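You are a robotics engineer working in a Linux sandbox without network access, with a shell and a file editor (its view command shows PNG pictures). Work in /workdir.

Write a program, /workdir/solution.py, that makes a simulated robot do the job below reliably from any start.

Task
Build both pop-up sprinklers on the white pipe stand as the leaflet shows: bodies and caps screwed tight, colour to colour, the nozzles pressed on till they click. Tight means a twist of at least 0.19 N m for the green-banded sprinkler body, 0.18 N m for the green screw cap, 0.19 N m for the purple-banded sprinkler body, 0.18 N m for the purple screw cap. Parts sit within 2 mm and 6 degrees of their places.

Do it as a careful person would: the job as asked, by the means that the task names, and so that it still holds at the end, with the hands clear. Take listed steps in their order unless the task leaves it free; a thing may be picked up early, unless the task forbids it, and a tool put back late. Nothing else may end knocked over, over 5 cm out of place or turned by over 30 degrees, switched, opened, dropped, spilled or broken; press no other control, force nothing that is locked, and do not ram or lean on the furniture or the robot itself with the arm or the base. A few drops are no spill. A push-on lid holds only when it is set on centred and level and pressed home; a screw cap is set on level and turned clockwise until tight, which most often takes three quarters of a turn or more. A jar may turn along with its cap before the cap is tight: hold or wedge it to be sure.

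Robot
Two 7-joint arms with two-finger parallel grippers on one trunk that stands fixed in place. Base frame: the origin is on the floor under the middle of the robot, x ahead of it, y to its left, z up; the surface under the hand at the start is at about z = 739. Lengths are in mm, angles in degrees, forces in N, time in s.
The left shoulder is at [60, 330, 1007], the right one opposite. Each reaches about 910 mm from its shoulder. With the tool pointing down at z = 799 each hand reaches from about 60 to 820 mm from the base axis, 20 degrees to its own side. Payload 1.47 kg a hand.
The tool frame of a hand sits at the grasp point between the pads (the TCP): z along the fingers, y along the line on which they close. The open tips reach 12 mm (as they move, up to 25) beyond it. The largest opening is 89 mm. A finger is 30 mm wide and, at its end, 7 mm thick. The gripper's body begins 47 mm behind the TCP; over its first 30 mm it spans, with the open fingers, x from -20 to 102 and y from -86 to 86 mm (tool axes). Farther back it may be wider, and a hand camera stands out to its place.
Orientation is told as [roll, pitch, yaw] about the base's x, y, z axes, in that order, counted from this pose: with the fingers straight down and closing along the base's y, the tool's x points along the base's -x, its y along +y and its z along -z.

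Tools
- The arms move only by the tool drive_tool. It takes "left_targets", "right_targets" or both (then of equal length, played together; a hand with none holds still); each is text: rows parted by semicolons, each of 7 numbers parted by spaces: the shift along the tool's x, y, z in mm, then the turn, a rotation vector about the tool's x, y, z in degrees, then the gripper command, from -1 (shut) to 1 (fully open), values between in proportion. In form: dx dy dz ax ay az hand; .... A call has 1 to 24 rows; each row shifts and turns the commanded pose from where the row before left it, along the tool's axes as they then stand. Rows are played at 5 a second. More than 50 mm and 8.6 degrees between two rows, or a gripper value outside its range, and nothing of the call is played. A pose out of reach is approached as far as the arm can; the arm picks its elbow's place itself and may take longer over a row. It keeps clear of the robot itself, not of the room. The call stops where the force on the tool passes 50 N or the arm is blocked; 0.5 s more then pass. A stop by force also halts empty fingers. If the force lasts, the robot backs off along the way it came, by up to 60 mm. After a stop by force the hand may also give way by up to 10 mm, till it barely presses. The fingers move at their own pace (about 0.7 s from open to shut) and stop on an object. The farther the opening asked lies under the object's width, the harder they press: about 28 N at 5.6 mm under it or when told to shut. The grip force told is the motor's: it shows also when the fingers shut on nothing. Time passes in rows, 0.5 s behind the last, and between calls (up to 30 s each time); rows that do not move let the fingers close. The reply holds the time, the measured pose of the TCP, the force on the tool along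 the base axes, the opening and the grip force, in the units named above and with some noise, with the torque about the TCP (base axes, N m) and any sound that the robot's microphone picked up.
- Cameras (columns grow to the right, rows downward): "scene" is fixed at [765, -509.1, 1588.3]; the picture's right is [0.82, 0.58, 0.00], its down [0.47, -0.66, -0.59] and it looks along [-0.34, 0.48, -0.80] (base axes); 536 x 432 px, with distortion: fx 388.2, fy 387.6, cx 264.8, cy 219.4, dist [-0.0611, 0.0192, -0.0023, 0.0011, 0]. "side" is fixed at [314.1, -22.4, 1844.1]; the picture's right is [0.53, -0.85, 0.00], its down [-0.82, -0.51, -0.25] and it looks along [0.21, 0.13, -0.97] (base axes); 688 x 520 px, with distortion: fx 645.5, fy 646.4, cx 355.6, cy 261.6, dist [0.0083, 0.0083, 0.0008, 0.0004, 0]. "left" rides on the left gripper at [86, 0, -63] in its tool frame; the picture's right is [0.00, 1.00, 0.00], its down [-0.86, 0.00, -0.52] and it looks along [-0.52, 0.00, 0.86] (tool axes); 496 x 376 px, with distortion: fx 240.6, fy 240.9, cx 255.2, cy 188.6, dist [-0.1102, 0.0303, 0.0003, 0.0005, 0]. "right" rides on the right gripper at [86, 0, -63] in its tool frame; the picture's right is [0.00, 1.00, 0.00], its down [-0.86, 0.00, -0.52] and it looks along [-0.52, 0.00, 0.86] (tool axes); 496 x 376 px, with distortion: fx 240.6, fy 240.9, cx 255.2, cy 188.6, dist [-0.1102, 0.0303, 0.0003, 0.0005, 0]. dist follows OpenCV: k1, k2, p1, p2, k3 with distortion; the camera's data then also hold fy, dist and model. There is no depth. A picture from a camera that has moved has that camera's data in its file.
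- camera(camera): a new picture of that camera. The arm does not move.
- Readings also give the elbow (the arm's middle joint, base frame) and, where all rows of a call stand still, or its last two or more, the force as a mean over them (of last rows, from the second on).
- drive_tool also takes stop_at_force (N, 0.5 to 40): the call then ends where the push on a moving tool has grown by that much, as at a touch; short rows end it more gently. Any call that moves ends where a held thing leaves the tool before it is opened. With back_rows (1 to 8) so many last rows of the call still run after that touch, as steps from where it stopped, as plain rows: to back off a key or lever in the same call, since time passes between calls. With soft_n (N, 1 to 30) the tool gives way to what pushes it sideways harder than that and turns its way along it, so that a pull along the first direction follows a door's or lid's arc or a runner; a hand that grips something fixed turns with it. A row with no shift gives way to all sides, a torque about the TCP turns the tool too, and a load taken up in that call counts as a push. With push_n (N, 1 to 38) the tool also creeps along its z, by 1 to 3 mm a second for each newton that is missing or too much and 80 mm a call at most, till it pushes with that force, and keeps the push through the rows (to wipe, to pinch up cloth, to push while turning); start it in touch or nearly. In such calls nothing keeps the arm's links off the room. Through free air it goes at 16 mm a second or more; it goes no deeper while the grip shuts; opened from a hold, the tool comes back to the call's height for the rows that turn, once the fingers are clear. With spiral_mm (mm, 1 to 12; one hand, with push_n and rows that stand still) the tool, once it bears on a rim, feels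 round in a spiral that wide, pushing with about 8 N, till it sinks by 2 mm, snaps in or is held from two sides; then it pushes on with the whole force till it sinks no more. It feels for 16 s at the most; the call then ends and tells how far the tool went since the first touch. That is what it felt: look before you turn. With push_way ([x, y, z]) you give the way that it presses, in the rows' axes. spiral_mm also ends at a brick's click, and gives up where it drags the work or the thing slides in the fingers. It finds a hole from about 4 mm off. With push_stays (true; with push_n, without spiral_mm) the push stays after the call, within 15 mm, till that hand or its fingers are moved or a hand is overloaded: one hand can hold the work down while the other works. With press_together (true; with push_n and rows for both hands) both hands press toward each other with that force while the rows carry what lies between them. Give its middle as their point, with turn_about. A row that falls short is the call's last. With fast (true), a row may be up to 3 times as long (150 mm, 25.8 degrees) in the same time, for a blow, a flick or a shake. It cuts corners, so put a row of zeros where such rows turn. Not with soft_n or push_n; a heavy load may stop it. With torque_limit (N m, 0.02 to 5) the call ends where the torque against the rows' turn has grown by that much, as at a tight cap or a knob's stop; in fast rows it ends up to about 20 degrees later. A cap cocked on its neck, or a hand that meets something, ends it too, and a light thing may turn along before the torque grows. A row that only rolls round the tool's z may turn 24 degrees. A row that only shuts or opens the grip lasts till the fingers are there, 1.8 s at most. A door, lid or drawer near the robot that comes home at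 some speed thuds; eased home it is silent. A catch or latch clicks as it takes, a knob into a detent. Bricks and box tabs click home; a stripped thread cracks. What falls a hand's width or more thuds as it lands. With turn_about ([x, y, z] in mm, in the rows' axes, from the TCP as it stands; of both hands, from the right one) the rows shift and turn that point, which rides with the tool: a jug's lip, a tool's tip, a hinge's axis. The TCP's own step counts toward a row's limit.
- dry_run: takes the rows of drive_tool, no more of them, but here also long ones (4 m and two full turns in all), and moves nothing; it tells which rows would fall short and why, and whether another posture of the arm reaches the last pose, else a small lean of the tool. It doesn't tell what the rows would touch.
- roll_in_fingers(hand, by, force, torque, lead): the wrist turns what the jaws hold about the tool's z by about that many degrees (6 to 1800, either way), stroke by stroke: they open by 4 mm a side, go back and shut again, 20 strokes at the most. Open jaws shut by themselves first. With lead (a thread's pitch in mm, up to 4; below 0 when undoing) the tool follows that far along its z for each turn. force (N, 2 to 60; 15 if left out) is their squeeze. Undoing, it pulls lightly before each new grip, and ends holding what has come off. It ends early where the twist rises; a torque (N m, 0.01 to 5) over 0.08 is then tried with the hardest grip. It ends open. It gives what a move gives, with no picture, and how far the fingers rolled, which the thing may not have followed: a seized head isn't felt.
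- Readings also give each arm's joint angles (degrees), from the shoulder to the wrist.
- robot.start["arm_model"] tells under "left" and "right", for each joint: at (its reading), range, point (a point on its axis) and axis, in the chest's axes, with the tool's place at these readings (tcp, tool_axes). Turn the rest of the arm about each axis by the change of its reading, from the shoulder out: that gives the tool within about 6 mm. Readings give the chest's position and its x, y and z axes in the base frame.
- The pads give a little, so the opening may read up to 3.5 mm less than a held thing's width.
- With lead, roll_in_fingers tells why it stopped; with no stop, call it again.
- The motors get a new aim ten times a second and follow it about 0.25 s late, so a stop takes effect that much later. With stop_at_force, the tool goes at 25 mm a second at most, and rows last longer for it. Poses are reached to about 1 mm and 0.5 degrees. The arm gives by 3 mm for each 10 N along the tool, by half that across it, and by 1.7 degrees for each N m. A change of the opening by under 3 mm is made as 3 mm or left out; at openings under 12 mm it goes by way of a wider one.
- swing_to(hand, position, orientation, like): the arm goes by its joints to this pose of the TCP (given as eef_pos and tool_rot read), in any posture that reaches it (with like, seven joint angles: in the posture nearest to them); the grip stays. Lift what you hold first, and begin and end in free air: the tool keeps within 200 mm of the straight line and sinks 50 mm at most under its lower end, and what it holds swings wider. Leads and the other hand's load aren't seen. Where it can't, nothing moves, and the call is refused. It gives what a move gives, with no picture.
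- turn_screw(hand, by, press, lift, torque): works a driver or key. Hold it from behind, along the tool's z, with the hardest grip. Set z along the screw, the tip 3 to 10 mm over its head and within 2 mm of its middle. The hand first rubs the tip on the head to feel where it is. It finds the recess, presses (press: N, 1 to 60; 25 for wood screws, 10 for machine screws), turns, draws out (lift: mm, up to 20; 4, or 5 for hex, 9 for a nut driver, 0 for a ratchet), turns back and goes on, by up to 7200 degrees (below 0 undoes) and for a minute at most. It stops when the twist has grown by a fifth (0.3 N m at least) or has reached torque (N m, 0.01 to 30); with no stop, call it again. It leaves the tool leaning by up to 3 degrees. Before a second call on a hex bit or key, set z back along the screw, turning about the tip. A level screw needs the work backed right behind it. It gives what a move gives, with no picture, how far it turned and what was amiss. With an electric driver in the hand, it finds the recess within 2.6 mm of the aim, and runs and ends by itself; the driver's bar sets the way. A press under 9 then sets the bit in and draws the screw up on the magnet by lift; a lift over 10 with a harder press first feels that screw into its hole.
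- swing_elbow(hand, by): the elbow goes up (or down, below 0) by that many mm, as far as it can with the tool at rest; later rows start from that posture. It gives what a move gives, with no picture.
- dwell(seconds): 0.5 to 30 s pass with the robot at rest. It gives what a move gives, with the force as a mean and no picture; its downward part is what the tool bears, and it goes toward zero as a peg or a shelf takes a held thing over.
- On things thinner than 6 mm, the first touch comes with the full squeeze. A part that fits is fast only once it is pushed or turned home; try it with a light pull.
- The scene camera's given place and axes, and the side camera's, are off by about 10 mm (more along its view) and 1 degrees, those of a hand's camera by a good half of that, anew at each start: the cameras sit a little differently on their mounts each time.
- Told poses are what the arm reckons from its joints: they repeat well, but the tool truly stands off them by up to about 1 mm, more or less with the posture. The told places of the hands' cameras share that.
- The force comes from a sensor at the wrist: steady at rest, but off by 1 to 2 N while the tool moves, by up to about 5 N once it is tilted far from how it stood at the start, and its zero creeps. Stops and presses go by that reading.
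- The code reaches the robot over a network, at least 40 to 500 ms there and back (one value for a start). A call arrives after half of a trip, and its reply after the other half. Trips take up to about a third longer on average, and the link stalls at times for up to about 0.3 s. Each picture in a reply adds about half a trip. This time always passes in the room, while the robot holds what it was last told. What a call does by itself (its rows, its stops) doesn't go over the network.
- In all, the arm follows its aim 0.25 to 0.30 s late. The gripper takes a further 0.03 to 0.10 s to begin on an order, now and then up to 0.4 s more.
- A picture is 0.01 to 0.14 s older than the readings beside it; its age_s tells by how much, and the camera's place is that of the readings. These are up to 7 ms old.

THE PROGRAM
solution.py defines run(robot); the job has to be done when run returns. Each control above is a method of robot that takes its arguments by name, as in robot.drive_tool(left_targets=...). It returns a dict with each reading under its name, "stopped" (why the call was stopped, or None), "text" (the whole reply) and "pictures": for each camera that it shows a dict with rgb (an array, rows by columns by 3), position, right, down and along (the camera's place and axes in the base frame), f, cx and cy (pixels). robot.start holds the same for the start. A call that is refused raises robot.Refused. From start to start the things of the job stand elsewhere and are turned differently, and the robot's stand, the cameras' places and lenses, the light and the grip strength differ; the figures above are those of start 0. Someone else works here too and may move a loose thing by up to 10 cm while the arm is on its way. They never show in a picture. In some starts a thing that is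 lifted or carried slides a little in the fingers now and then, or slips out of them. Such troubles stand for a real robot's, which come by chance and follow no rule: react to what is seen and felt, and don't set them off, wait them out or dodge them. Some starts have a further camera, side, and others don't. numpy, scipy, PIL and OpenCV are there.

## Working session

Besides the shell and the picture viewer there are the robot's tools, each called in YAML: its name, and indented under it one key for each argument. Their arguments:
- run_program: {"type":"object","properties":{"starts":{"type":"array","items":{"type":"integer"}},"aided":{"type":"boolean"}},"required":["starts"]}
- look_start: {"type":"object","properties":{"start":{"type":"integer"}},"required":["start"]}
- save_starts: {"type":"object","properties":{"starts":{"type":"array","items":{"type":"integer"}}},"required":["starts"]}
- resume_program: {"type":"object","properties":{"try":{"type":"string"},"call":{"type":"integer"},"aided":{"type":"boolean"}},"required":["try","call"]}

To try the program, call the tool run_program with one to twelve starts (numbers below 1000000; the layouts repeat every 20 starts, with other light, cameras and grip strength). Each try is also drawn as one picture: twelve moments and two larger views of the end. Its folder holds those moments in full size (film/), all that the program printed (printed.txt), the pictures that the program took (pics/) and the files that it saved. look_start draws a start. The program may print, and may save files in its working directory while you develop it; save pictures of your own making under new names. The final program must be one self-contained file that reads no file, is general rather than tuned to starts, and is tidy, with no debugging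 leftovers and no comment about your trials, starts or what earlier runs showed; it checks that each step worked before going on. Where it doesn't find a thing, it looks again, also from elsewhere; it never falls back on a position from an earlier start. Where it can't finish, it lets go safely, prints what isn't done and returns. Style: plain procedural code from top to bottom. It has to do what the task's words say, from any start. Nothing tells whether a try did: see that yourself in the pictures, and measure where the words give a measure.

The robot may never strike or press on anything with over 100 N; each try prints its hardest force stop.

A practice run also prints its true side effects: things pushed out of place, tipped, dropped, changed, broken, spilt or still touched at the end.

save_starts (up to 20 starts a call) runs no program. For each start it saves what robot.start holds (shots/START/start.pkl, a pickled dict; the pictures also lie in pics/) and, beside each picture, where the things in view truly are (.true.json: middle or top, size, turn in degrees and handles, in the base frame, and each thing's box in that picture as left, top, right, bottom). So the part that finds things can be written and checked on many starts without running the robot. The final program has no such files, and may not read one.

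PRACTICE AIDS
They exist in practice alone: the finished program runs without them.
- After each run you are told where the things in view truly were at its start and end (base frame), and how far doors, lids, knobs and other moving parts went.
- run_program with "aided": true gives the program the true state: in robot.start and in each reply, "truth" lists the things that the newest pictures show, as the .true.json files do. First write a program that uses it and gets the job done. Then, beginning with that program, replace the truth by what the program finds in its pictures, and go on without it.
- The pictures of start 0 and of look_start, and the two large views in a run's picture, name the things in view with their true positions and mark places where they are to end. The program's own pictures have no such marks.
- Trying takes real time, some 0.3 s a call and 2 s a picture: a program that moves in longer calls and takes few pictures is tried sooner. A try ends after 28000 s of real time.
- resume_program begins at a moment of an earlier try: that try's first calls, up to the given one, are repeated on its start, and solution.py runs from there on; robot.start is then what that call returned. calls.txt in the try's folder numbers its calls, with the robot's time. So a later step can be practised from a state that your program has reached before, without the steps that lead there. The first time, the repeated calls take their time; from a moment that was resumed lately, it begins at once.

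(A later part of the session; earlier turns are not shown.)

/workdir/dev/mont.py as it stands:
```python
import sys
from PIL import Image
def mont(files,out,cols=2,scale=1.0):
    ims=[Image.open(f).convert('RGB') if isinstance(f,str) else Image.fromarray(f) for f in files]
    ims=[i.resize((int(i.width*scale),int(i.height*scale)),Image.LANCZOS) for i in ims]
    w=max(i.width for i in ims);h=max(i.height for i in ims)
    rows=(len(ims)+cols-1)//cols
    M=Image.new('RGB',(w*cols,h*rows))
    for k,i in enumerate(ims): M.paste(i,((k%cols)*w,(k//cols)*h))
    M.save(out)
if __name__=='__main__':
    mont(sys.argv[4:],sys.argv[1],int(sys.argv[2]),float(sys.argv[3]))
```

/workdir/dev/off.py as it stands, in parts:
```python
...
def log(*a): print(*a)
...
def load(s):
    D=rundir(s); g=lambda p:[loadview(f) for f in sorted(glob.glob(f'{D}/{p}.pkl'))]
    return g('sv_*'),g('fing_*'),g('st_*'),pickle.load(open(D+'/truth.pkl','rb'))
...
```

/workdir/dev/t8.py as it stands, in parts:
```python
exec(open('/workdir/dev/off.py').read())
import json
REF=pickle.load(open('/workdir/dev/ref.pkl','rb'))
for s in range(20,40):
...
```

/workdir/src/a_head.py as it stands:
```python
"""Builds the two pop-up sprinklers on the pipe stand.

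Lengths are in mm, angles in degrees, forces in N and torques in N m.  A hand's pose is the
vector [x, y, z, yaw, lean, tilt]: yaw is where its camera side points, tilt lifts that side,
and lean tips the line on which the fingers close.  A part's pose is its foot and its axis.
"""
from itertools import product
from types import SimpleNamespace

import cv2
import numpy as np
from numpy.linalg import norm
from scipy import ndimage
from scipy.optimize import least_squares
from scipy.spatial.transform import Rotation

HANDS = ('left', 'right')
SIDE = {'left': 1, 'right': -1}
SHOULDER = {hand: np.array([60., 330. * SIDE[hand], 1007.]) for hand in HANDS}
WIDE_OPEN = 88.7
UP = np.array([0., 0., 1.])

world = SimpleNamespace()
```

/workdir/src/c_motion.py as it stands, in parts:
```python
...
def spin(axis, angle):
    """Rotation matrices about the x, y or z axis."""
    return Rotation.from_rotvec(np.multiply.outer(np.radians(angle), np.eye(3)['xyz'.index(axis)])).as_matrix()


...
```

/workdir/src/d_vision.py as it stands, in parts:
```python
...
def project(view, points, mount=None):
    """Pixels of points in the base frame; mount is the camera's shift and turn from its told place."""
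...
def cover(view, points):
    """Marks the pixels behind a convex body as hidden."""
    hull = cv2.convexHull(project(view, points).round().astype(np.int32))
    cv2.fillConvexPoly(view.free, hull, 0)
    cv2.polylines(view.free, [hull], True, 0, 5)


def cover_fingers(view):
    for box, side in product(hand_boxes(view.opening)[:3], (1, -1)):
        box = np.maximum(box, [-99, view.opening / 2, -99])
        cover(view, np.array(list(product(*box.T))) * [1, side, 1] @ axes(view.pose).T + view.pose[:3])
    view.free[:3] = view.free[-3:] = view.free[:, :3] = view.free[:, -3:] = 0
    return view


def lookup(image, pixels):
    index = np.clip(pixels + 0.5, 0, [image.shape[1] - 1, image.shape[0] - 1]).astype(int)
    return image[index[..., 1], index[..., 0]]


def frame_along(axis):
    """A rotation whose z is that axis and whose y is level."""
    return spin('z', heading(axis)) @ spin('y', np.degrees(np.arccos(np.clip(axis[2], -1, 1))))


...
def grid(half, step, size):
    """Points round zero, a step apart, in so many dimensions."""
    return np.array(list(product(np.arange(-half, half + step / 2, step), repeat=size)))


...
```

View /workdir/v/a.png

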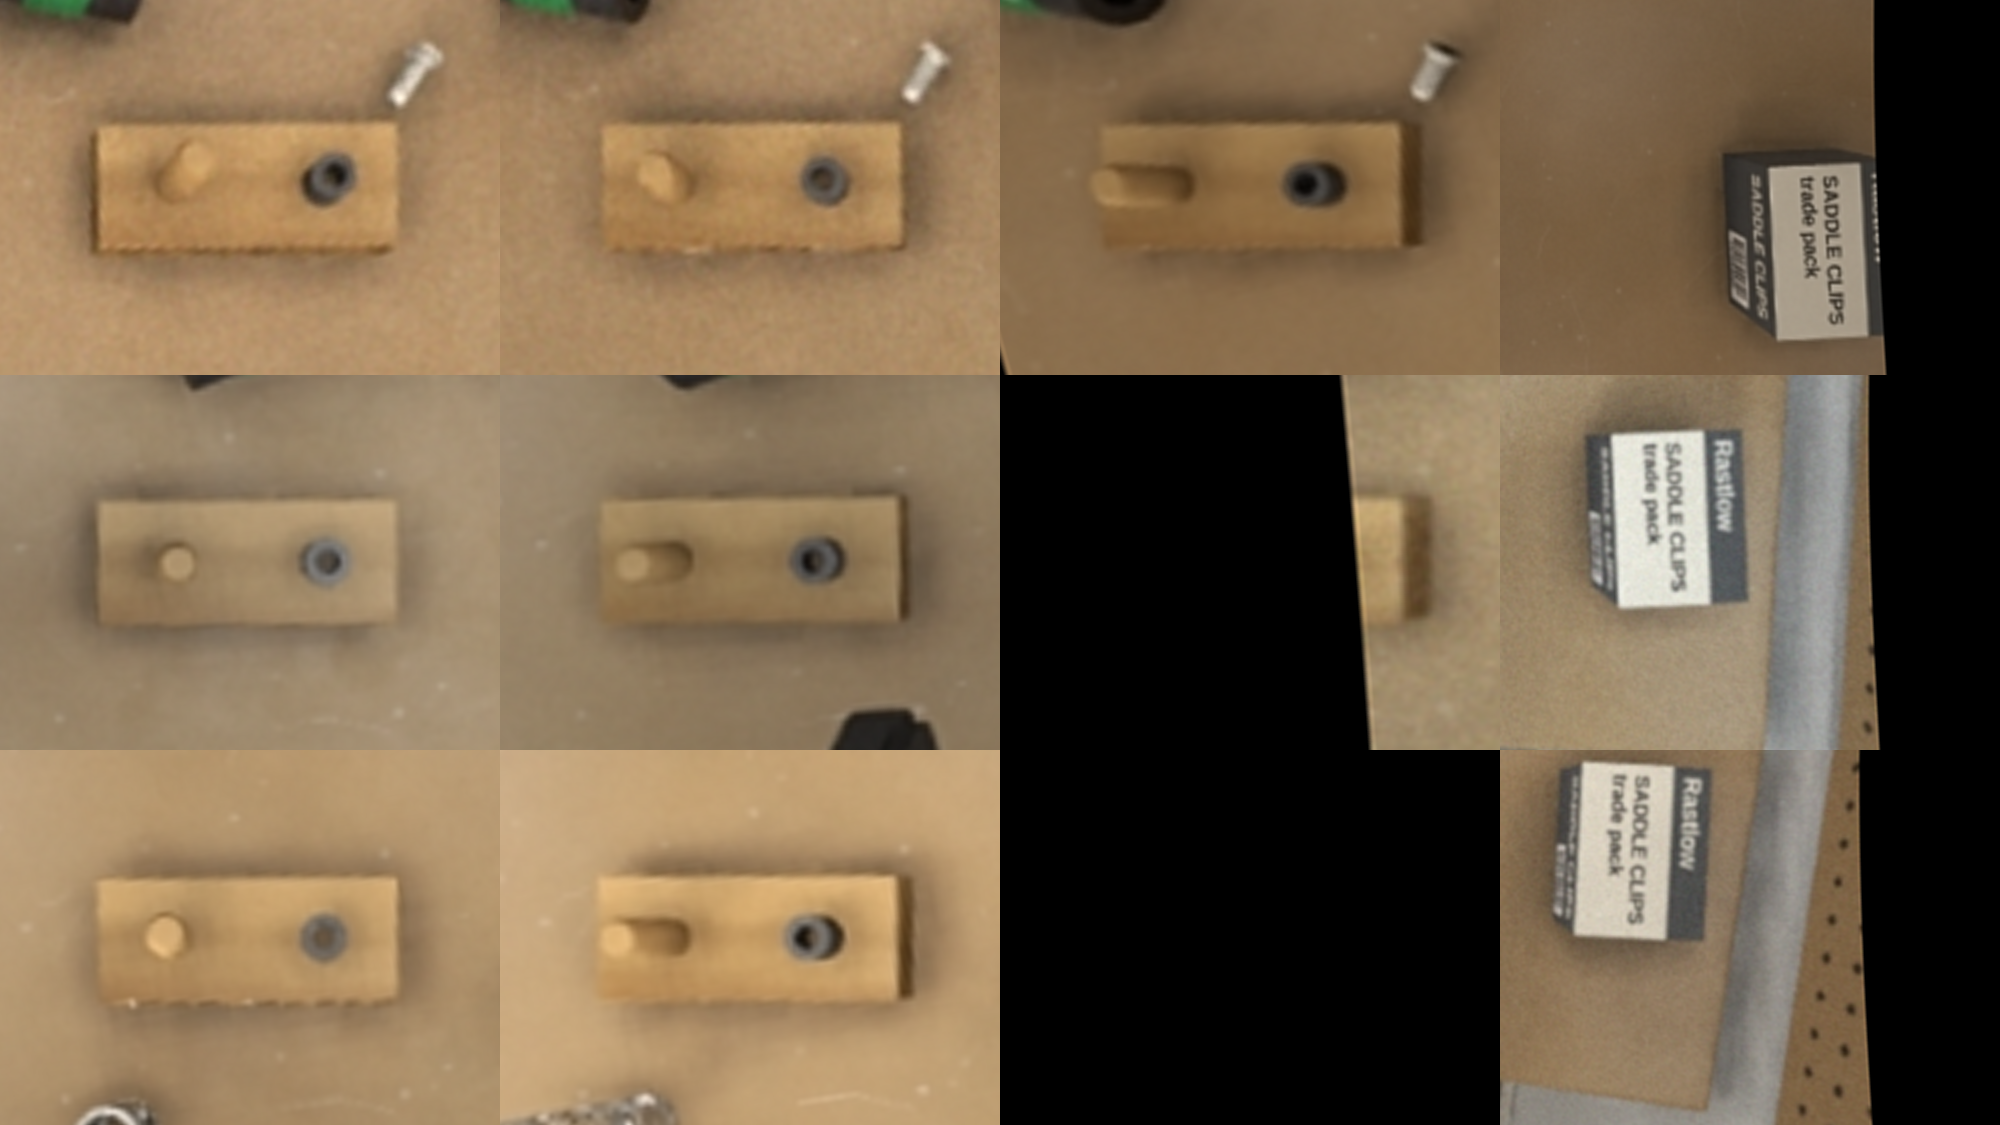

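```bash
cd /workdir; cat > src/b_model.py <<'E'


# ---------------------------------------------------------------- the kit

# Every part is a stack of tubes: (outer radius, bore radius, from, to, colour).
def body_tubes(length, colour):
    return [(18.4, 10, 0, 18, 'dark'), (18.4, 0, 18, 42, colour), (18.4, 16, 42, length, 'dark')]


def stem_tubes(length):
    return [(15, 0, 1, 3, 'grey'), (8.3, 0, 3, length - 7, 'grey'), (7, 4.8, length - 7, length, 'grey')]


def spring_tubes(length):
    return [(11.2, 9.4, 0, 1, 'wire'), (11.2, 0, 1, length - 1, 'wire'), (11.2, 9.4, length - 1, length, 'wire')]


def cap_tubes(colour):
    return [(22.75, 19, 0.5, 15.8, colour), (21.06, 12.53, 17.9, 18, colour)]


def nozzle_tubes(colour):
    return [(10.45, 7.3, 0, 15.6, colour), (9.5, 2.25, 16.9, 17, colour)]


SEAL_TUBES = [(15.5, 8.9, 0, 6, 'light'), (18, 0, 6, 8, 'light'), (12, 8.9, 8, 14, 'light')]
FILTER_TUBES = [(4.3, 0, 2, 20.5, 'light'), (6.7, 3.15, 20.5, 22, 'light')]

# The stand as rods (foot, axis, tubes) about the middle between its posts.
POSTS = {'green': -60., 'purple': 60.}
CROSS_PIPE = [(16, 0, -82, -58, 'dark'), (13.4, 0, -58, -26, 'light'), (16.3, 0, -26, 26, 'light'),
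              (13.4, 0, 26, 58, 'light'), (16, 0, 58, 82, 'dark')]
MAIN_PIPE = [(16.3, 0, -86, -36, 'light'), (13.4, 0, -36, 36, 'light'), (16.3, 0, 36, 86, 'light')]
PIPES = [((0, 0, 17), (1, 0, 0), MAIN_PIPE), ((-115, 0, 17), (0, 1, 0), CROSS_PIPE),
         ((115, 0, 17), (0, 1, 0), CROSS_PIPE + [(7.5, 0, 82, 112, 'yellow')])]
HOLDER_RODS = [((-30, 0, 12), UP, [(8, 0, 0, 26, 'wood')]), ((30, 0, 12), UP, [(9, 5, 0, 12, 'grey')])]


def post_tubes(colour):
    return [(17, 0, 34, 42, colour), (9.86, 0, 42, 50.8, 'grey'), (8, 6.08, 52.9, 53, 'grey')]


# Edges of a finger that its camera sees, from the pad's face and the tip: start, end, sample count.
FINGER_EDGES = [((13, 2.5, 1), (13, 6, 1), 5), ((16.24, 6.8, -4), (16.24, 6.8, -14), 8),
                ((9, 0, -1.43), (-9, 0, -1.43), 10), ((-14.08, 0, -7), (-14.08, 0, -28), 14),
                ((7, 8.8, -10.38), (7, 11.5, -10.38), 3), ((8.06, 13.85, -18), (8.06, 13.85, -33), 10)]


def rod_patches(rods):
    """Points just under the skin of each tube, with their colour."""
    patches = []
    for foot, axis, tubes in rods:
        for radius, _, low, high, colour in tubes:
            ring = spin('z', np.arange(0, 360, 30))[:, :, 0] * (radius - 1.5)
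            points = np.vstack([ring + height * UP for height in np.arange(high, low, -6)])
            patches.append((points @ frame_along(axis).T + foot, colour))
    return patches


def sheet(width, depth, front, back, colour):
    """Points of a rectangle whose front and back edges lie at these heights, with their colour."""
    across, along = grid(0.5, 1 / int(6 + width / 20), 2).T
    return np.c_[across * width, along * depth, front + (along + 0.5) * (back - front)], colour


def make_kind(name, rods=(), sheets=(), **more):
    return SimpleNamespace(**{'name': name, 'rods': rods, 'patches': rod_patches(rods) + list(sheets),
                              'rests': [(0, 0)], 'role': None, **more})


def part_kind(name, tubes, hold, perches=()):
    """A part that is gripped at the height hold.  Its rests are (height of the foot, pitch of the axis)."""
    profile = np.array([(radius, height) for radius, _, low, high, _ in tubes for height in (low, high)])
    radius, length = profile.max(0)
    pitches = np.radians(np.arange(90, 100))
    feet = (profile @ [np.sin(pitches), -np.cos(pitches)]).max(0)
    lying = np.argmin(feet + length / 2 * np.cos(pitches))
    rests = [(height, 0) for height in (0, *perches)] + [(feet[lying], 90 + lying), (length, 180)]
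    return make_kind(name, [((0, 0, 0), UP, tubes)], role=name.split()[-1], tubes=tubes, radius=radius,
                     length=length, hold=hold, rests=rests)


def make_kit():
    """The parts of each sprinkler in the leaflet's order."""
    seal, sieve = part_kind('seal', SEAL_TUBES, 11), part_kind('filter', FILTER_TUBES, 21, [12])
    return {colour: [part_kind(f'{colour} body', body_tubes(85 + extra, colour), 67 + extra),
                     part_kind(f'{size} stem', stem_tubes(99 + extra), 87 + extra),
                     part_kind(f'{size} spring', spring_tubes(59.5 + extra), 56 + extra, [12]),
                     seal, part_kind(f'{colour} cap', cap_tubes(colour), 10), sieve,
                     part_kind(f'{tip} nozzle', nozzle_tubes(tip), 11)]
            for colour, size, tip, extra in (('green', 'short', 'yellow', 0), ('purple', 'tall', 'red', 35))}


def make_props():
    holder = make_kind('holder', HOLDER_RODS, [sheet(116, 46, 12, 12, 'wood')])
    return [make_kind('leaflet', sheets=[sheet(415, 190, 3, 266, 'plain')]),
            make_kind('stand', PIPES + [((x, 0, 0), UP, post_tubes(colour)) for colour, x in POSTS.items()]),
            make_kind('green box', sheets=[sheet(156, 106, 0, 0, 'green'), sheet(156, 106, 80, 80, 'any')]),
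            make_kind('dark box', sheets=[sheet(116, 86, 0, 0, 'dark'), sheet(116, 86, 60, 60, 'any')]),
            holder, holder]
E
cat > src/e_search.py <<'E'


# ---------------------------------------------------------------- finding things by colour

CELL, CORNER, CELLS = 3, np.array([120, -840]), np.array([360, 560])
COLOURS = ('green', 'purple', 'red', 'yellow', 'wood', 'dark', 'grey', 'wire', 'light', 'plain', 'any')


def ramp(values, start, end):
    return np.clip((values - start) / (end - start), 0, 1)


def tones(view):
    """Brightness, redness and blueness of each pixel, as logarithms."""
    return np.log(view.image + 8) @ np.float32([[1 / 3, 1, 0], [1 / 3, -1, -1], [1 / 3, 0, 1]])


def table_tone(views):
    points = np.c_[grid(1, 0.05, 2) * [120, 450] + [510, 0], np.full(41 ** 2, world.table)]
    return np.median(np.vstack([lookup(tones(view), project(view, points))[lookup(view.free, project(view, points)) > 0]
                                for view in views]), axis=0)


def colours_of(view):
    """How much each pixel looks like each colour, judged against the table round it; last, if it is seen at all."""
    if view.colours is None:
        tone, ground = tones(view), world.tone[view.hand]
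        small = cv2.resize(tone, None, fx=0.25, fy=0.25, interpolation=cv2.INTER_AREA)
        for width in (1.5, 1, 1):
            alike = np.exp(-(((small - ground) / [0.2, 0.05, 0.08] / width) ** 2).sum(2))
            alike *= cv2.resize(view.free, alike.shape[::-1])
            sums = cv2.GaussianBlur(np.dstack([alike[..., None] * small + ground / 1000, alike + 1 / 1000]), (0, 0), 8)
            ground = sums[..., :3] / sums[..., 3:]
        level, red, blue = np.moveaxis(tone - cv2.resize(ground, tone.shape[1::-1]), 2, 0)
        green, purple = ramp(-red, 0.25, 0.4), ramp(blue + np.minimum(red, 0.1), 0.25, 0.4)
        scarlet, yellow = ramp(red - blue.clip(0), 0.22, 0.4), ramp(-blue, 0.28, 0.42) * (1 - green)
        wood = ramp(red - blue, 0.03, 0.1) * (1 - scarlet)
        plain = ramp(blue - red, 0.07, 0.2) * (1 - green) * (1 - purple)
        grain = cv2.GaussianBlur(abs(level - cv2.GaussianBlur(level, (0, 0), 1.5)), (0, 0), 1.5)
        view.colours = np.float32(view.free[..., None] * np.dstack([
            green, purple, scarlet, yellow, wood, ramp(-level, 0.4, 0.7) * (1 - green) * (1 - wood),
            plain * ramp(-level, 0, 0.2) * ramp(level, -1.2, -0.8), ramp(blue - red, 0.02, 0.12) * ramp(grain, 0.01, 0.04),
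            plain * ramp(level, -0.35, 0), plain, np.clip(plain + green + purple + scarlet + yellow, 0, 1), 1 + 0 * level]))
    return view.colours


def colour_layer(views, height):
    """The colours that the views agree on, for each cell of a level plane over the table."""
    coarse = np.dstack(np.indices(CELLS // 8) * 8 + 3.5) * CELL + CORNER
    coarse = np.dstack([coarse, np.full(CELLS // 8, world.table + height)])
    total = sum(cv2.remap(colours_of(view), cv2.resize(np.float32(project(view, coarse)), CELLS[::-1].tolist()),
                          None, cv2.INTER_LINEAR) for view in views)
    return np.uint8(250 * np.moveaxis(total[..., :-1] / np.maximum(total[..., -1:], 1.5), 2, 0)).copy()


def probes(kind, height, pitch):
    """Points, colours and weights: points on a resting thing count for it, points on the table round it against it."""
    points = np.vstack([points for points, _ in kind.patches]) @ spin('y', pitch).T + height * UP
    colours = np.concatenate([[COLOURS.index(colour)] * len(points) for points, colour in kind.patches])
    around = (points[:, None] * [1, 1, 0] + 8 * spin('z', np.arange(0, 360, 45))[:, :, 0]).reshape(-1, 3)
    gaps, nearest = KDTree(points * [1, 1, 0.001]).query(around)
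    around, nearest = around[gaps > 7.3], nearest[gaps > 7.3]
    inner, outer = (np.random.default_rng(0).permutation(len(some))[:120] for some in (points, around))
    weights = np.bincount(colours[inner])[colours[inner]] ** -0.5
    return (np.r_[points[inner], around[outer]], np.r_[colours[inner], colours[nearest[outer]]],
            np.r_[weights / weights.sum(), np.full(len(outer), -1 / len(outer))])


def search(kind, rest, layer, vacant):
    """The best match for a kind of thing in one of its ways to rest."""
    points, colours, weights = probes(kind, *rest)
    maps = [layer(4 * round(point[2] / 4))[colour].ravel() for point, colour in zip(points, colours)]
    anchor = np.lexsort((points[:, 2], colours, weights < 0))[0]
    seeds = np.flatnonzero((ndimage.maximum_filter(maps[anchor].reshape(CELLS), 3) > 80) & vacant)
    yaws = [0] if kind.role and rest[1] % 180 == 0 else range(0, 360, 4)
    seeds = np.random.default_rng(0).permutation(np.r_[0, seeds])[:400000 // len(yaws)]
    found = []
    for yaw in yaws:
        steps = np.rint((points - points[anchor]) @ spin('z', yaw).T / CELL).astype(int) @ [CELLS[1], 1, 0]
        scores = sum(weight / 250 * cells.take(seeds + step, mode='clip') for cells, step, weight in zip(maps, steps, weights))
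        place = np.array(divmod(seeds[scores.argmax()], CELLS[1])) * CELL + CORNER - (spin('z', yaw) @ points[anchor])[:2]
        found.append(SimpleNamespace(kind=kind, foot=np.r_[place, world.table + rest[0]],
                                     turn=spin('z', yaw) @ spin('y', rest[1]), score=scores.max()))
    return max(found, key=lambda thing: thing.score)


def skin(thing):
    return np.vstack([points for points, _ in thing.kind.patches]) @ thing.turn.T + thing.foot


def vacant_cells(things):
    taken = np.zeros(CELLS, np.uint8)
    for thing in things:
        for points, _ in thing.kind.patches if thing.kind.name != 'holder' else ():
            cells = ((points @ thing.turn.T + thing.foot)[:, :2] - CORNER) / CELL
            cv2.fillConvexPoly(taken, cv2.convexHull(np.int32(cells[:, ::-1].round())), 1)
    return ndimage.maximum_filter(taken, 5) == 0
E
sed -i 's/^from scipy.optimize import least_squares/from scipy.spatial import KDTree/; s/^from itertools import product/from functools import cache, partial\nfrom itertools import product/' src/a_head.py
cat > dev/t9.py <<'E'
exec(open('/workdir/dev/off.py').read())
REF=pickle.load(open('/workdir/dev/ref.pkl','rb'))
kit=make_kit(); props=make_props()
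def match(t,k):
    w=k.name.split()
    return all(x in t['name'] for x in w) or (k.name=='green box' and 'elbow' in t['name']) or (k.name=='dark box' and 'saddle' in t['name'])
def centre(t):
    P=skin(t); 
    if t.kind.role: return t.foot+t.turn[:,2]*t.kind.length/2
    return t.foot+(t.turn@[0,15,0] if t.kind.name=='stand' else 0)
for s in map(int,sys.argv[1:]):
    sv,fg,st,T=load(s); world.mount=REF[s]['mount']; world.table=REF[s]['table']; t0=time.time()
    for v in sv: cover_fingers(v)
    world.tone={h:table_tone([v for v in sv if v.hand==h]) for h in HANDS}
    layer=cache(partial(colour_layer,sv)); things=[]; out=[]
    order=['body','cap','nozzle','stem','seal','spring','filter']
    kinds=props+sorted(kit['purple']+kit['green'],key=lambda k:order.index(k.role))
    for k in kinds:
        vac=vacant_cells(things); R=[search(k,r,layer,vac) for r in k.rests]; b=max(R,key=lambda t:t.score); things.append(b); b.all=[round(t.score,2) for t in R]
    vac=vacant_cells(things)
    print('START',s,round(time.time()-t0,1))
    for b in things:
        k=b.kind; c=[t for t in T if match(t,k)]
        e=min([norm((centre(b)-t['centre'])[:2]) for t in c],default=np.nan)
        print(f'  {k.name:14s} err {e:6.1f}',np.array(b.all),'false',np.array([search(k,r,layer,vac).score for r in k.rests]),'' if e<8 else centre(b).round(),flush=True)
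E
python dev/t9.py 25 20
```

```text
START 25 4.7
  leaflet        err  712.1 [0.49] false [0.47] [ 698. -679.  735.]
  stand          err    3.3 [0.49] false [0.25] 
  green box      err    nan [0.52] false [0.37] [881.  62. 735.]
  dark box       err    nan [0.53] false [0.52] [888. 111. 735.]
  holder         err    1.4 [0.46] false [0.46] 
  holder         err    1.4 [0.46] false [0.46] 
  purple body    err    4.8 [0.17 0.62 0.08] false [0.09 0.25 0.08] 
  green body     err    1.2 [0.35 0.49 0.34] false [0.35 0.3  0.34] 
  purple cap     err    0.7 [0.63 0.36 0.61] false [0.13 0.21 0.05] 
  green cap      err  332.7 [0.58 0.62 0.52] false [0.58 0.6  0.52] [979. 341. 758.]
  red nozzle     err    2.4 [0.74 0.75 0.7 ] false [0.18 0.23 0.2 ] 
  yellow nozzle  err    3.2 [0.72 0.75 0.66] false [0.32 0.38 0.21] 
  tall stem      err    1.0 [0.69 0.47 0.65] false [0.4  0.46 0.37] 
  short stem     err    1.5 [0.72 0.58 0.68] false [0.37 0.59 0.34] 
  seal           err    0.9 [0.78 0.58 0.71] false [0.37 0.54 0.33] 
  seal           err    1.9 [0.78 0.55 0.71] false [0.37 0.54 0.33] 
  tall spring    err    1.0 [0.55 0.6  0.54 0.53] false [0.47 0.54 0.56 0.43] 
  short spring   err  288.9 [0.49 0.57 0.54 0.51] false [0.49 0.56 0.52 0.51] [965. 361. 777.]
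  filter         err    2.1 [0.54 0.65 0.75 0.61] false [0.54 0.64 0.66 0.5 ] 
  filter         err  519.3 [0.54 0.65 0.62 0.5 ] false [0.54 0.64 0.66 0.5 ] [ 960. -564.  758.]
START 20 4.8
  leaflet        err  576.4 [0.68] false [0.65] [557. 689. 734.]
  stand          err    0.6 [0.45] false [0.14] 
  green box      err    nan [0.48] false [0.46] [887. 590. 734.]
  dark box       err    nan [0.49] false [0.47] [165.  19. 734.]
  holder         err    1.0 [0.57] false [0.57] 
  holder         err    1.0 [0.57] false [0.57] 
  purple body    err    1.9 [0.16 0.61 0.13] false [0.16 0.29 0.13] 
  green body     err    2.5 [0.2  0.53 0.2 ] false [0.2  0.24 0.2 ] 
  purple cap     err    0.6 [0.62 0.46 0.58] false [0.19 0.17 0.07] 
  green cap      err    1.7 [0.62 0.44 0.57] false [0.26 0.43 0.2 ] 
  red nozzle     err    2.0 [0.76 0.79 0.72] false [0.18 0.27 0.19] 
  yellow nozzle  err    1.1 [0.7  0.76 0.68] false [0.34 0.4  0.33] 
  tall stem      err    0.8 [0.75 0.49 0.73] false [0.49 0.48 0.39] 
  short stem     err    1.5 [0.7  0.52 0.73] false [0.46 0.54 0.42] 
  seal           err    1.3 [0.78 0.59 0.68] false [0.39 0.58 0.38] 
  seal           err    1.0 [0.69 0.58 0.57] false [0.39 0.58 0.38] 
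  tall spring    err    0.7 [0.47 0.57 0.48 0.55] false [0.43 0.55 0.47 0.37] 
  short spring   err    2.4 [0.58 0.56 0.52 0.52] false [0.41 0.56 0.51 0.39] 
  filter         err  432.7 [0.59 0.68 0.57 0.51] false [0.59 0.59 0.56 0.51] [ 984. -354.  757.]
  filter         err  498.7 [0.59 0.6  0.55 0.51] false [0.59 0.59 0.56 0.51] [ 975. -579.  757.]
```

```bash
cd /workdir; cat > dev/t10.py <<'E'
exec(open('/workdir/dev/off.py').read())
REF=pickle.load(open('/workdir/dev/ref.pkl','rb')); ims=[]
for s in range(20,40):
    sv,fg,st,T=load(s); world.mount=REF[s]['mount']; world.table=REF[s]['table']; t0=time.time()
    for v in sv: cover_fingers(v)
    world.tone={h:table_tone([v for v in sv if v.hand==h]) for h in HANDS}
    L=colour_layer(sv,0); c=lambda n:L[COLOURS.index(n)]
    ims.append(np.dstack([np.maximum(c('any'),c('wood')),c('any'),np.maximum(c('any'),c('dark'))])[::-1,::-1])
mont(ims,'/workdir/v/a.png',4,.85)
E
python dev/t10.py
```

```text
(no output)
```

View /workdir/v/a.png

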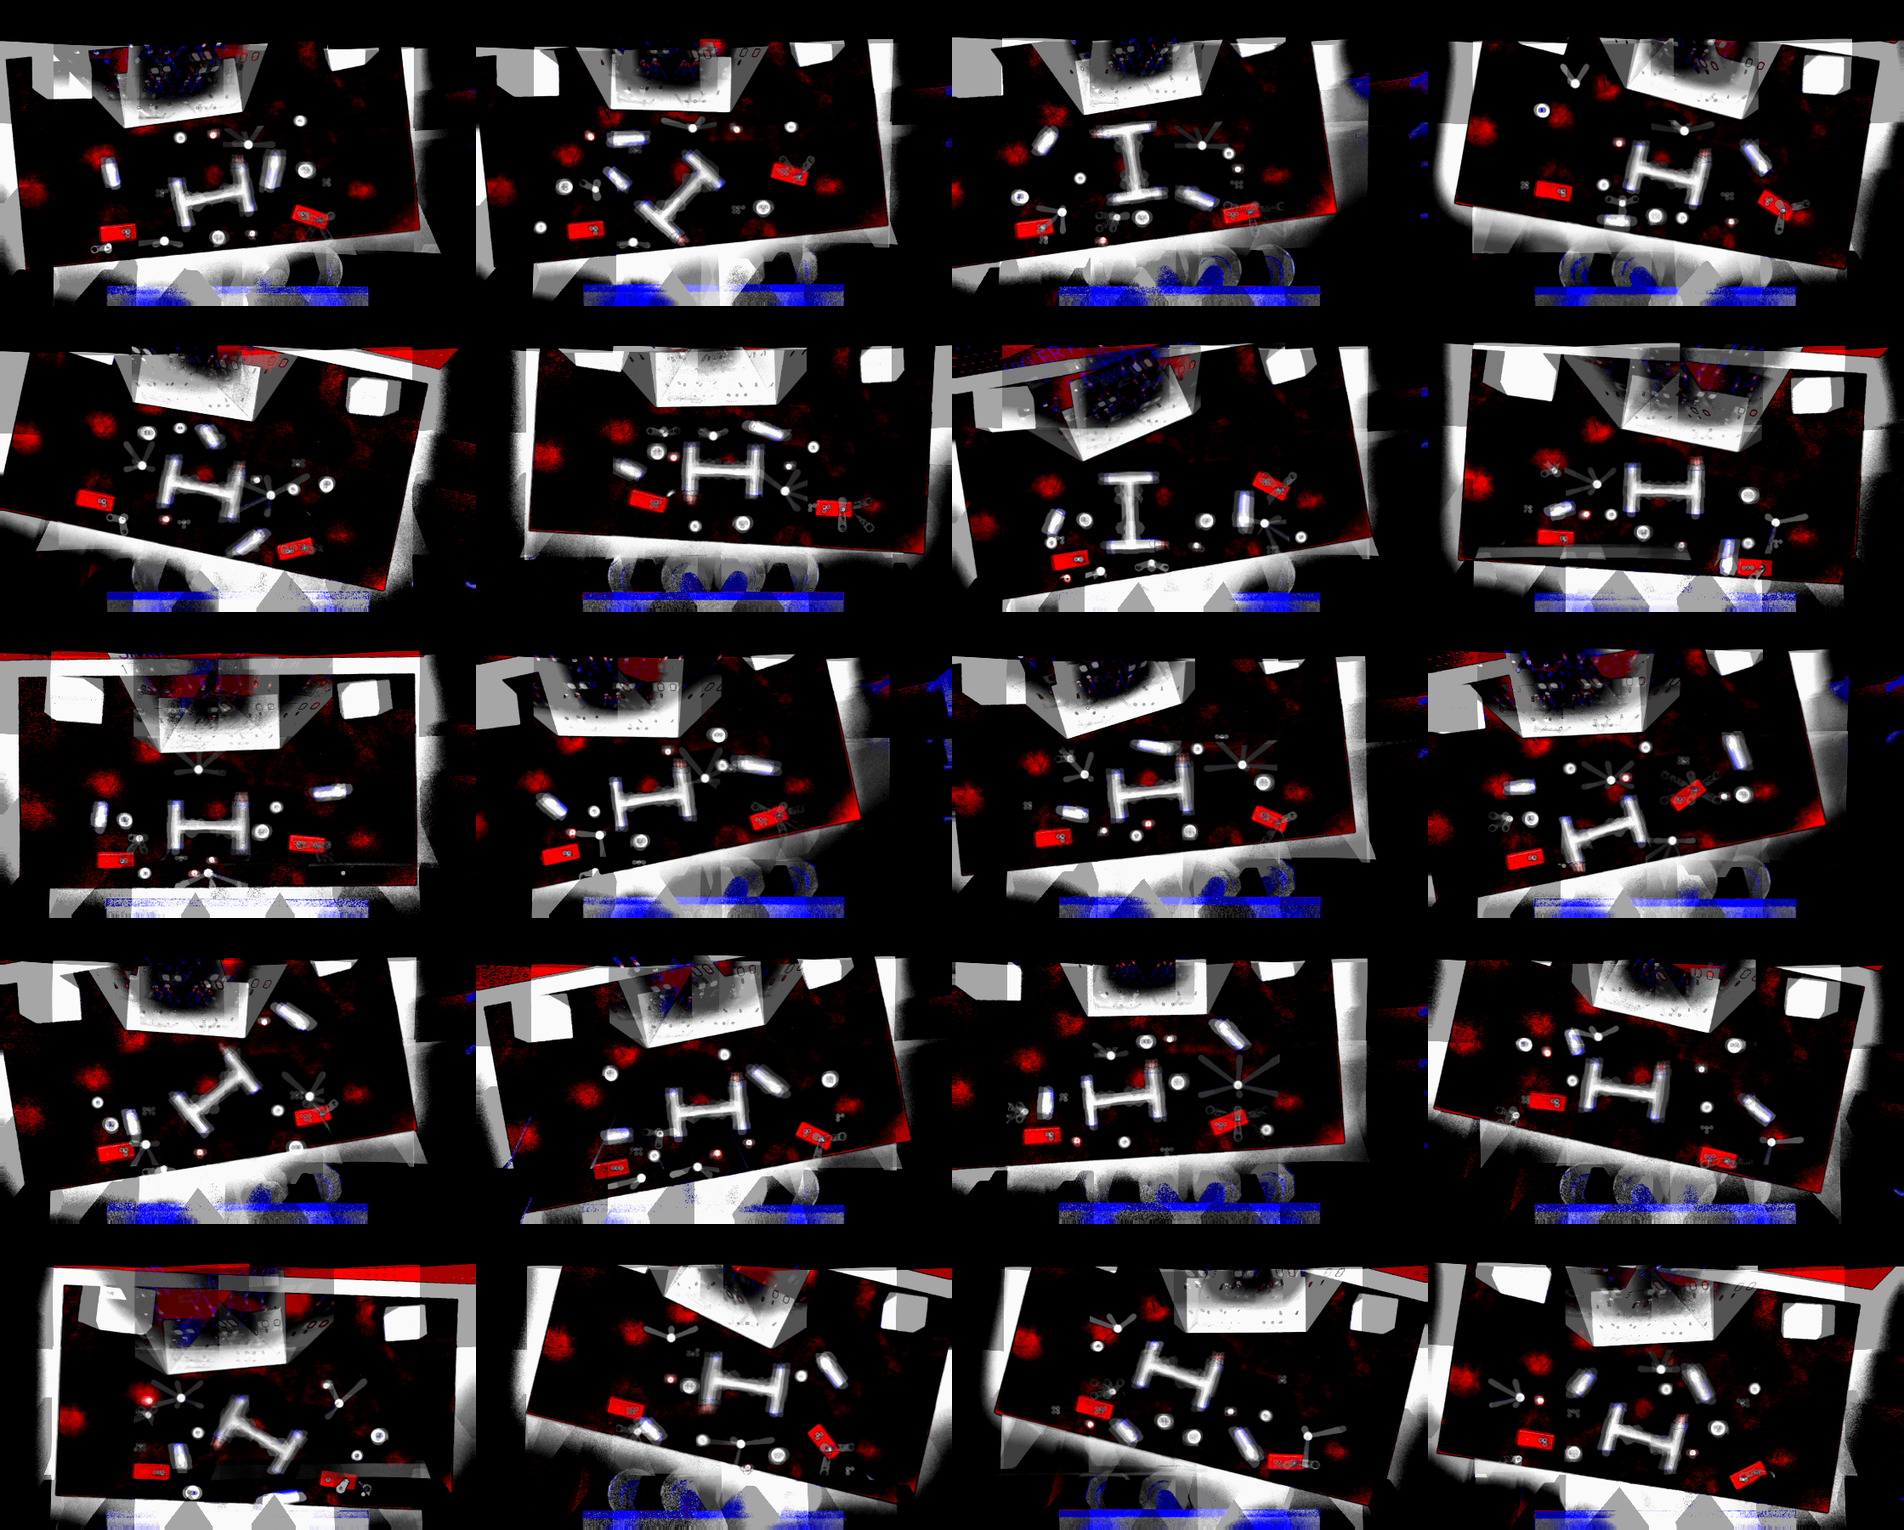

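```bash
cd /workdir; python - <<'E'
import re
p='src/e_search.py'; s=open(p).read()
s=s.replace("ground / 1000, alike + 1 / 1000","ground / 30, alike + 1 / 30")
s=s.replace("'light', 'plain', 'any')","'light', 'any', 'bare')")
s=s.replace("""        view.colours = np.float32(view.free[..., None] * np.dstack([
            green, purple, scarlet, yellow, wood, ramp(-level, 0.4, 0.7) * (1 - green) * (1 - wood),
            plain * ramp(-level, 0, 0.2) * ramp(level, -1.2, -0.8), ramp(blue - red, 0.02, 0.12) * ramp(grain, 0.01, 0.04),
            plain * ramp(level, -0.35, 0), plain, np.clip(plain + green + purple + scarlet + yellow, 0, 1), 1 + 0 * level]))
""","""        dark = ramp(-level, 0.4, 0.7) * (1 - green) * (1 - wood)
        grey, light = plain * ramp(-level, 0, 0.2) * ramp(level, -1.2, -0.8), plain * ramp(level, -0.35, 0)
        wire = ramp(blue - red, 0.02, 0.12) * ramp(grain, 0.01, 0.04) * (1 - green) * (1 - purple)
        anything = np.minimum(plain + dark + green + purple + scarlet + yellow, 1)
        view.colours = np.dstack([green, purple, scarlet, yellow, wood, dark, grey, wire, light,
                                  anything, 1 - anything, np.ones_like(level)]).astype(np.float32) * view.free[..., None]
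""")
s=s.replace("""    gaps, nearest = KDTree(points * [1, 1, 0.001]).query(around)
    around, nearest = around[gaps > 7.3], nearest[gaps > 7.3]
""","""    around = around[vacant_points(kind.patches, spin('y', pitch), around)]
""") if 0 else s
s=s.replace("""    gaps, nearest = KDTree(points * [1, 1, 0.001]).query(around)
    around, nearest = around[gaps > 7.3], nearest[gaps > 7.3]
""","""    around = around[KDTree(points * [1, 1, 0.001]).query(around)[0] > 0.92 * kind.rim]
""").replace("+ 8 * spin('z', np.arange(0, 360, 45))","+ kind.rim * spin('z', np.arange(0, 360, 45))")
s=s.replace("colours[nearest[outer]]]","[COLOURS.index(kind.ground)] * len(outer)]")
s=s[:s.index("def vacant_cells")]+'''def places(kind, foot, turn):
    return [points @ turn.T + foot for points, _ in kind.patches]


def vacant_cells(things):
    """The cells of the table top where there is room for one more thing; a holder takes none."""
    taken = np.zeros(CELLS, np.uint8)
    for thing in things:
        for points, _ in thing.kind.patches:
            cells = ((points @ thing.turn.T + thing.foot)[:, :2] - CORNER) / CELL
            cv2.fillConvexPoly(taken, cv2.convexHull(np.int32(cells[:, ::-1].round())), 1)
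    return world.top & ~world.clutter & (ndimage.maximum_filter(taken, 5) == 0)


def table_top(layer):
    """The cells of the table top, and those of them that something large covers."""
    bare = layer(0)[COLOURS.index('bare')] > 100
    labels = ndimage.label(ndimage.binary_opening(bare, iterations=4))[0]
    largest = np.argwhere(labels == 1 + np.bincount(labels.ravel())[1:].argmax())
    top = cv2.fillConvexPoly(np.zeros(CELLS, np.uint8), cv2.convexHull(np.int32(largest[:, ::-1])), 1) > 0
    return top, ndimage.maximum_filter(ndimage.minimum_filter(~bare, 22), 22) & top
'''
open(p,'w').write(s)
p='src/b_model.py'; s=open(p).read()
s=s.replace("'role': None, **more","'role': None, 'rim': 8, 'ground': 'any', **more")
s=s[:s.index("def make_props")]+'''def make_props():
    return (make_kind('leaflet', sheets=[sheet(415, 190, 3, 266, 'light')], rim=20),
            make_kind('stand', PIPES + [((x, 0, 0), UP, post_tubes(colour)) for colour, x in POSTS.items()]),
            make_kind('holder', HOLDER_RODS, [sheet(116, 46, 12, 12, 'wood')], ground='wood'))
'''
open(p,'w').write(s)
p='src/d_vision.py'; s=open(p).read()
s=s.replace("view.free[:3] = view.free[-3:] =","view.free[:3] = view.free[-45:] =")
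open(p,'w').write(s)
E
cat > dev/t9.py <<'E'
exec(open('/workdir/dev/off.py').read())
REF=pickle.load(open('/workdir/dev/ref.pkl','rb'))
kit=make_kit(); props=make_props()
def match(t,k):
    w=k.name.split()
    return all(x in t['name'] for x in w)
def centre(t):
    if t.kind.role: return t.foot+t.turn[:,2]*t.kind.length/2
    return t.foot+(t.turn@[0,15,0] if t.kind.name=='stand' else 0)
for s in map(int,sys.argv[1:]):
    sv,fg,st,T=load(s); world.mount=REF[s]['mount']; world.table=REF[s]['table']; t0=time.time()
    for v in sv: cover_fingers(v)
    world.tone={h:table_tone([v for v in sv if v.hand==h]) for h in HANDS}
    layer=cache(partial(colour_layer,sv)); things=[]; out=[]
    world.top,world.clutter=table_top(layer)
    order=['body','cap','nozzle','stem','seal','spring','filter']
    for k in props[:2]:
        b=search(k,(0,0),layer,world.top); b.all=[b.score]; things.append(b)
    for v in sv: cover(v,skin(things[0])); v.colours=None
    layer=cache(partial(colour_layer,sv)); world.top,world.clutter=table_top(layer)
    kinds=[props[2]]*2+sorted(kit['purple']+kit['green'],key=lambda k:order.index(k.role))
    for k in kinds:
        vac=vacant_cells([t for t in things if not(k.role and t.kind.name=='holder')]); R=[search(k,r,layer,vac) for r in k.rests]
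        b=max(R,key=lambda t:t.score+.15*(t.turn[2,2]>.5)*(k.role!='body')); things.append(b); b.all=[round(t.score,2) for t in R]
    print('START',s,round(time.time()-t0,1))
    for b in things:
        k=b.kind; c=[t for t in T if match(t,k)]
        vac=vacant_cells([t for t in things if not(k.role and t.kind.name=='holder')])
        e=min([norm((centre(b)-t['centre'])[:2]) for t in c],default=np.nan)
        F=[search(k,r,layer,vac) for r in k.rests]
        print(f'  {k.name:14s} err {e:6.1f}',np.array(b.all),'false',np.array([f.score for f in F]),centre(max(F,key=lambda f:f.score)).round()[:2],'' if e<8 else centre(b).round(),flush=True)
E
python dev/t9.py 25 20
```

```text
START 25 5.0
  leaflet        err   34.4 [0.45] false [0.4] [ 892. -161.] [907. -20. 735.]
  stand          err    3.3 [0.41] false [0.06] [591. -22.] 
  holder         err    1.8 [0.43] false [0.35] [674. 111.] 
  holder         err    3.2 [0.38] false [0.35] [674. 111.] 
  purple body    err    6.9 [0.06 0.49 0.11] false [0.01 0.16 0.11] [ 430. -111.] 
  green body     err    1.2 [0.   0.38 0.22] false [0.   0.15 0.22] [954. 439.] 
  purple cap     err    0.7 [0.61 0.33 0.59] false [0.   0.19 0.  ] [ 413. -126.] 
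  green cap      err    1.5 [0.52 0.48 0.46] false [0.09 0.48 0.19] [988. 468.] 
  red nozzle     err    0.6 [0.74 0.75 0.7 ] false [0.25 0.22 0.2 ] [ 632. -274.] 
  yellow nozzle  err    0.5 [0.72 0.75 0.66] false [0.24 0.3  0.27] [516.  77.] 
  tall stem      err    1.0 [0.67 0.38 0.64] false [0.2  0.38 0.19] [ 982. -528.] 
  short stem     err    1.5 [0.7  0.46 0.65] false [0.23 0.46 0.25] [ 971. -527.] 
  seal           err    0.9 [0.72 0.45 0.63] false [0.29 0.43 0.28] [1013.  196.] 
  seal           err    1.9 [0.71 0.45 0.63] false [0.29 0.43 0.28] [1013.  196.] 
  tall spring    err    2.9 [0.55 0.59 0.44 0.54] false [0.49 0.55 0.46 0.43] [ 925. -525.] 
  short spring   err    0.6 [0.6  0.54 0.49 0.64] false [0.39 0.54 0.48 0.39] [ 923. -524.] 
  filter         err  638.6 [0.49 0.59 0.73 0.57] false [0.49 0.59 0.73 0.57] [535. 152.] [975. 615. 758.]
  filter         err  440.5 [0.49 0.59 0.73 0.57] false [0.49 0.59 0.73 0.57] [535. 152.] [ 666. -750.  758.]
START 20 5.0
  leaflet        err   63.9 [0.4] false [0.36] [866. 213.] [805. 199. 734.]
  stand          err    0.6 [0.38] false [0.06] [807. 573.] 
  holder         err    3.9 [0.6] false [0.31] [350. -54.] 
  holder         err    1.5 [0.37] false [0.31] [350. -54.] 
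  purple body    err    1.9 [0.11 0.48 0.11] false [0.11 0.2  0.11] [ 594. -110.] 
  green body     err    2.5 [0.05 0.45 0.11] false [0.05 0.19 0.11] [362.  81.] 
  purple cap     err    0.6 [0.56 0.37 0.53] false [0.11 0.12 0.  ] [ 575. -255.] 
  green cap      err    1.7 [0.54 0.34 0.48] false [0.14 0.34 0.  ] [857. 527.] 
  red nozzle     err    1.5 [0.78 0.85 0.73] false [0.34 0.36 0.21] [376. -64.] 
  yellow nozzle  err  129.5 [0.17 0.25 0.02] false [0. 0. 0.] [ 116. -832.] [635. -10. 743.]
  tall stem      err    0.8 [0.74 0.41 0.73] false [0.26 0.42 0.3 ] [ 965. -390.] 
  short stem     err    1.1 [0.67 0.39 0.69] false [0.27 0.39 0.38] [ 959. -374.] 
  seal           err    1.3 [0.75 0.49 0.66] false [0.28 0.41 0.22] [ 957. -584.] 
  seal           err    4.0 [0.43 0.41 0.45] false [0.28 0.41 0.22] [ 957. -584.] 
  tall spring    err    0.7 [0.52 0.63 0.43 0.61] false [0.34 0.38 0.43 0.5 ] [ 423. -293.] 
  short spring   err 1056.0 [0.53 0.55 0.54 0.49] false [0.53 0.53 0.54 0.49] [325. 470.] [ 953. -395.  776.]
  filter         err  385.3 [0.48 0.72 0.41 0.31] false [0.48 0.62 0.4  0.31] [546. 762.] [801. -18. 757.]
  filter         err  505.8 [0.48 0.62 0.42 0.31] false [0.48 0.62 0.4  0.31] [546. 762.] [561. 765. 757.]
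```

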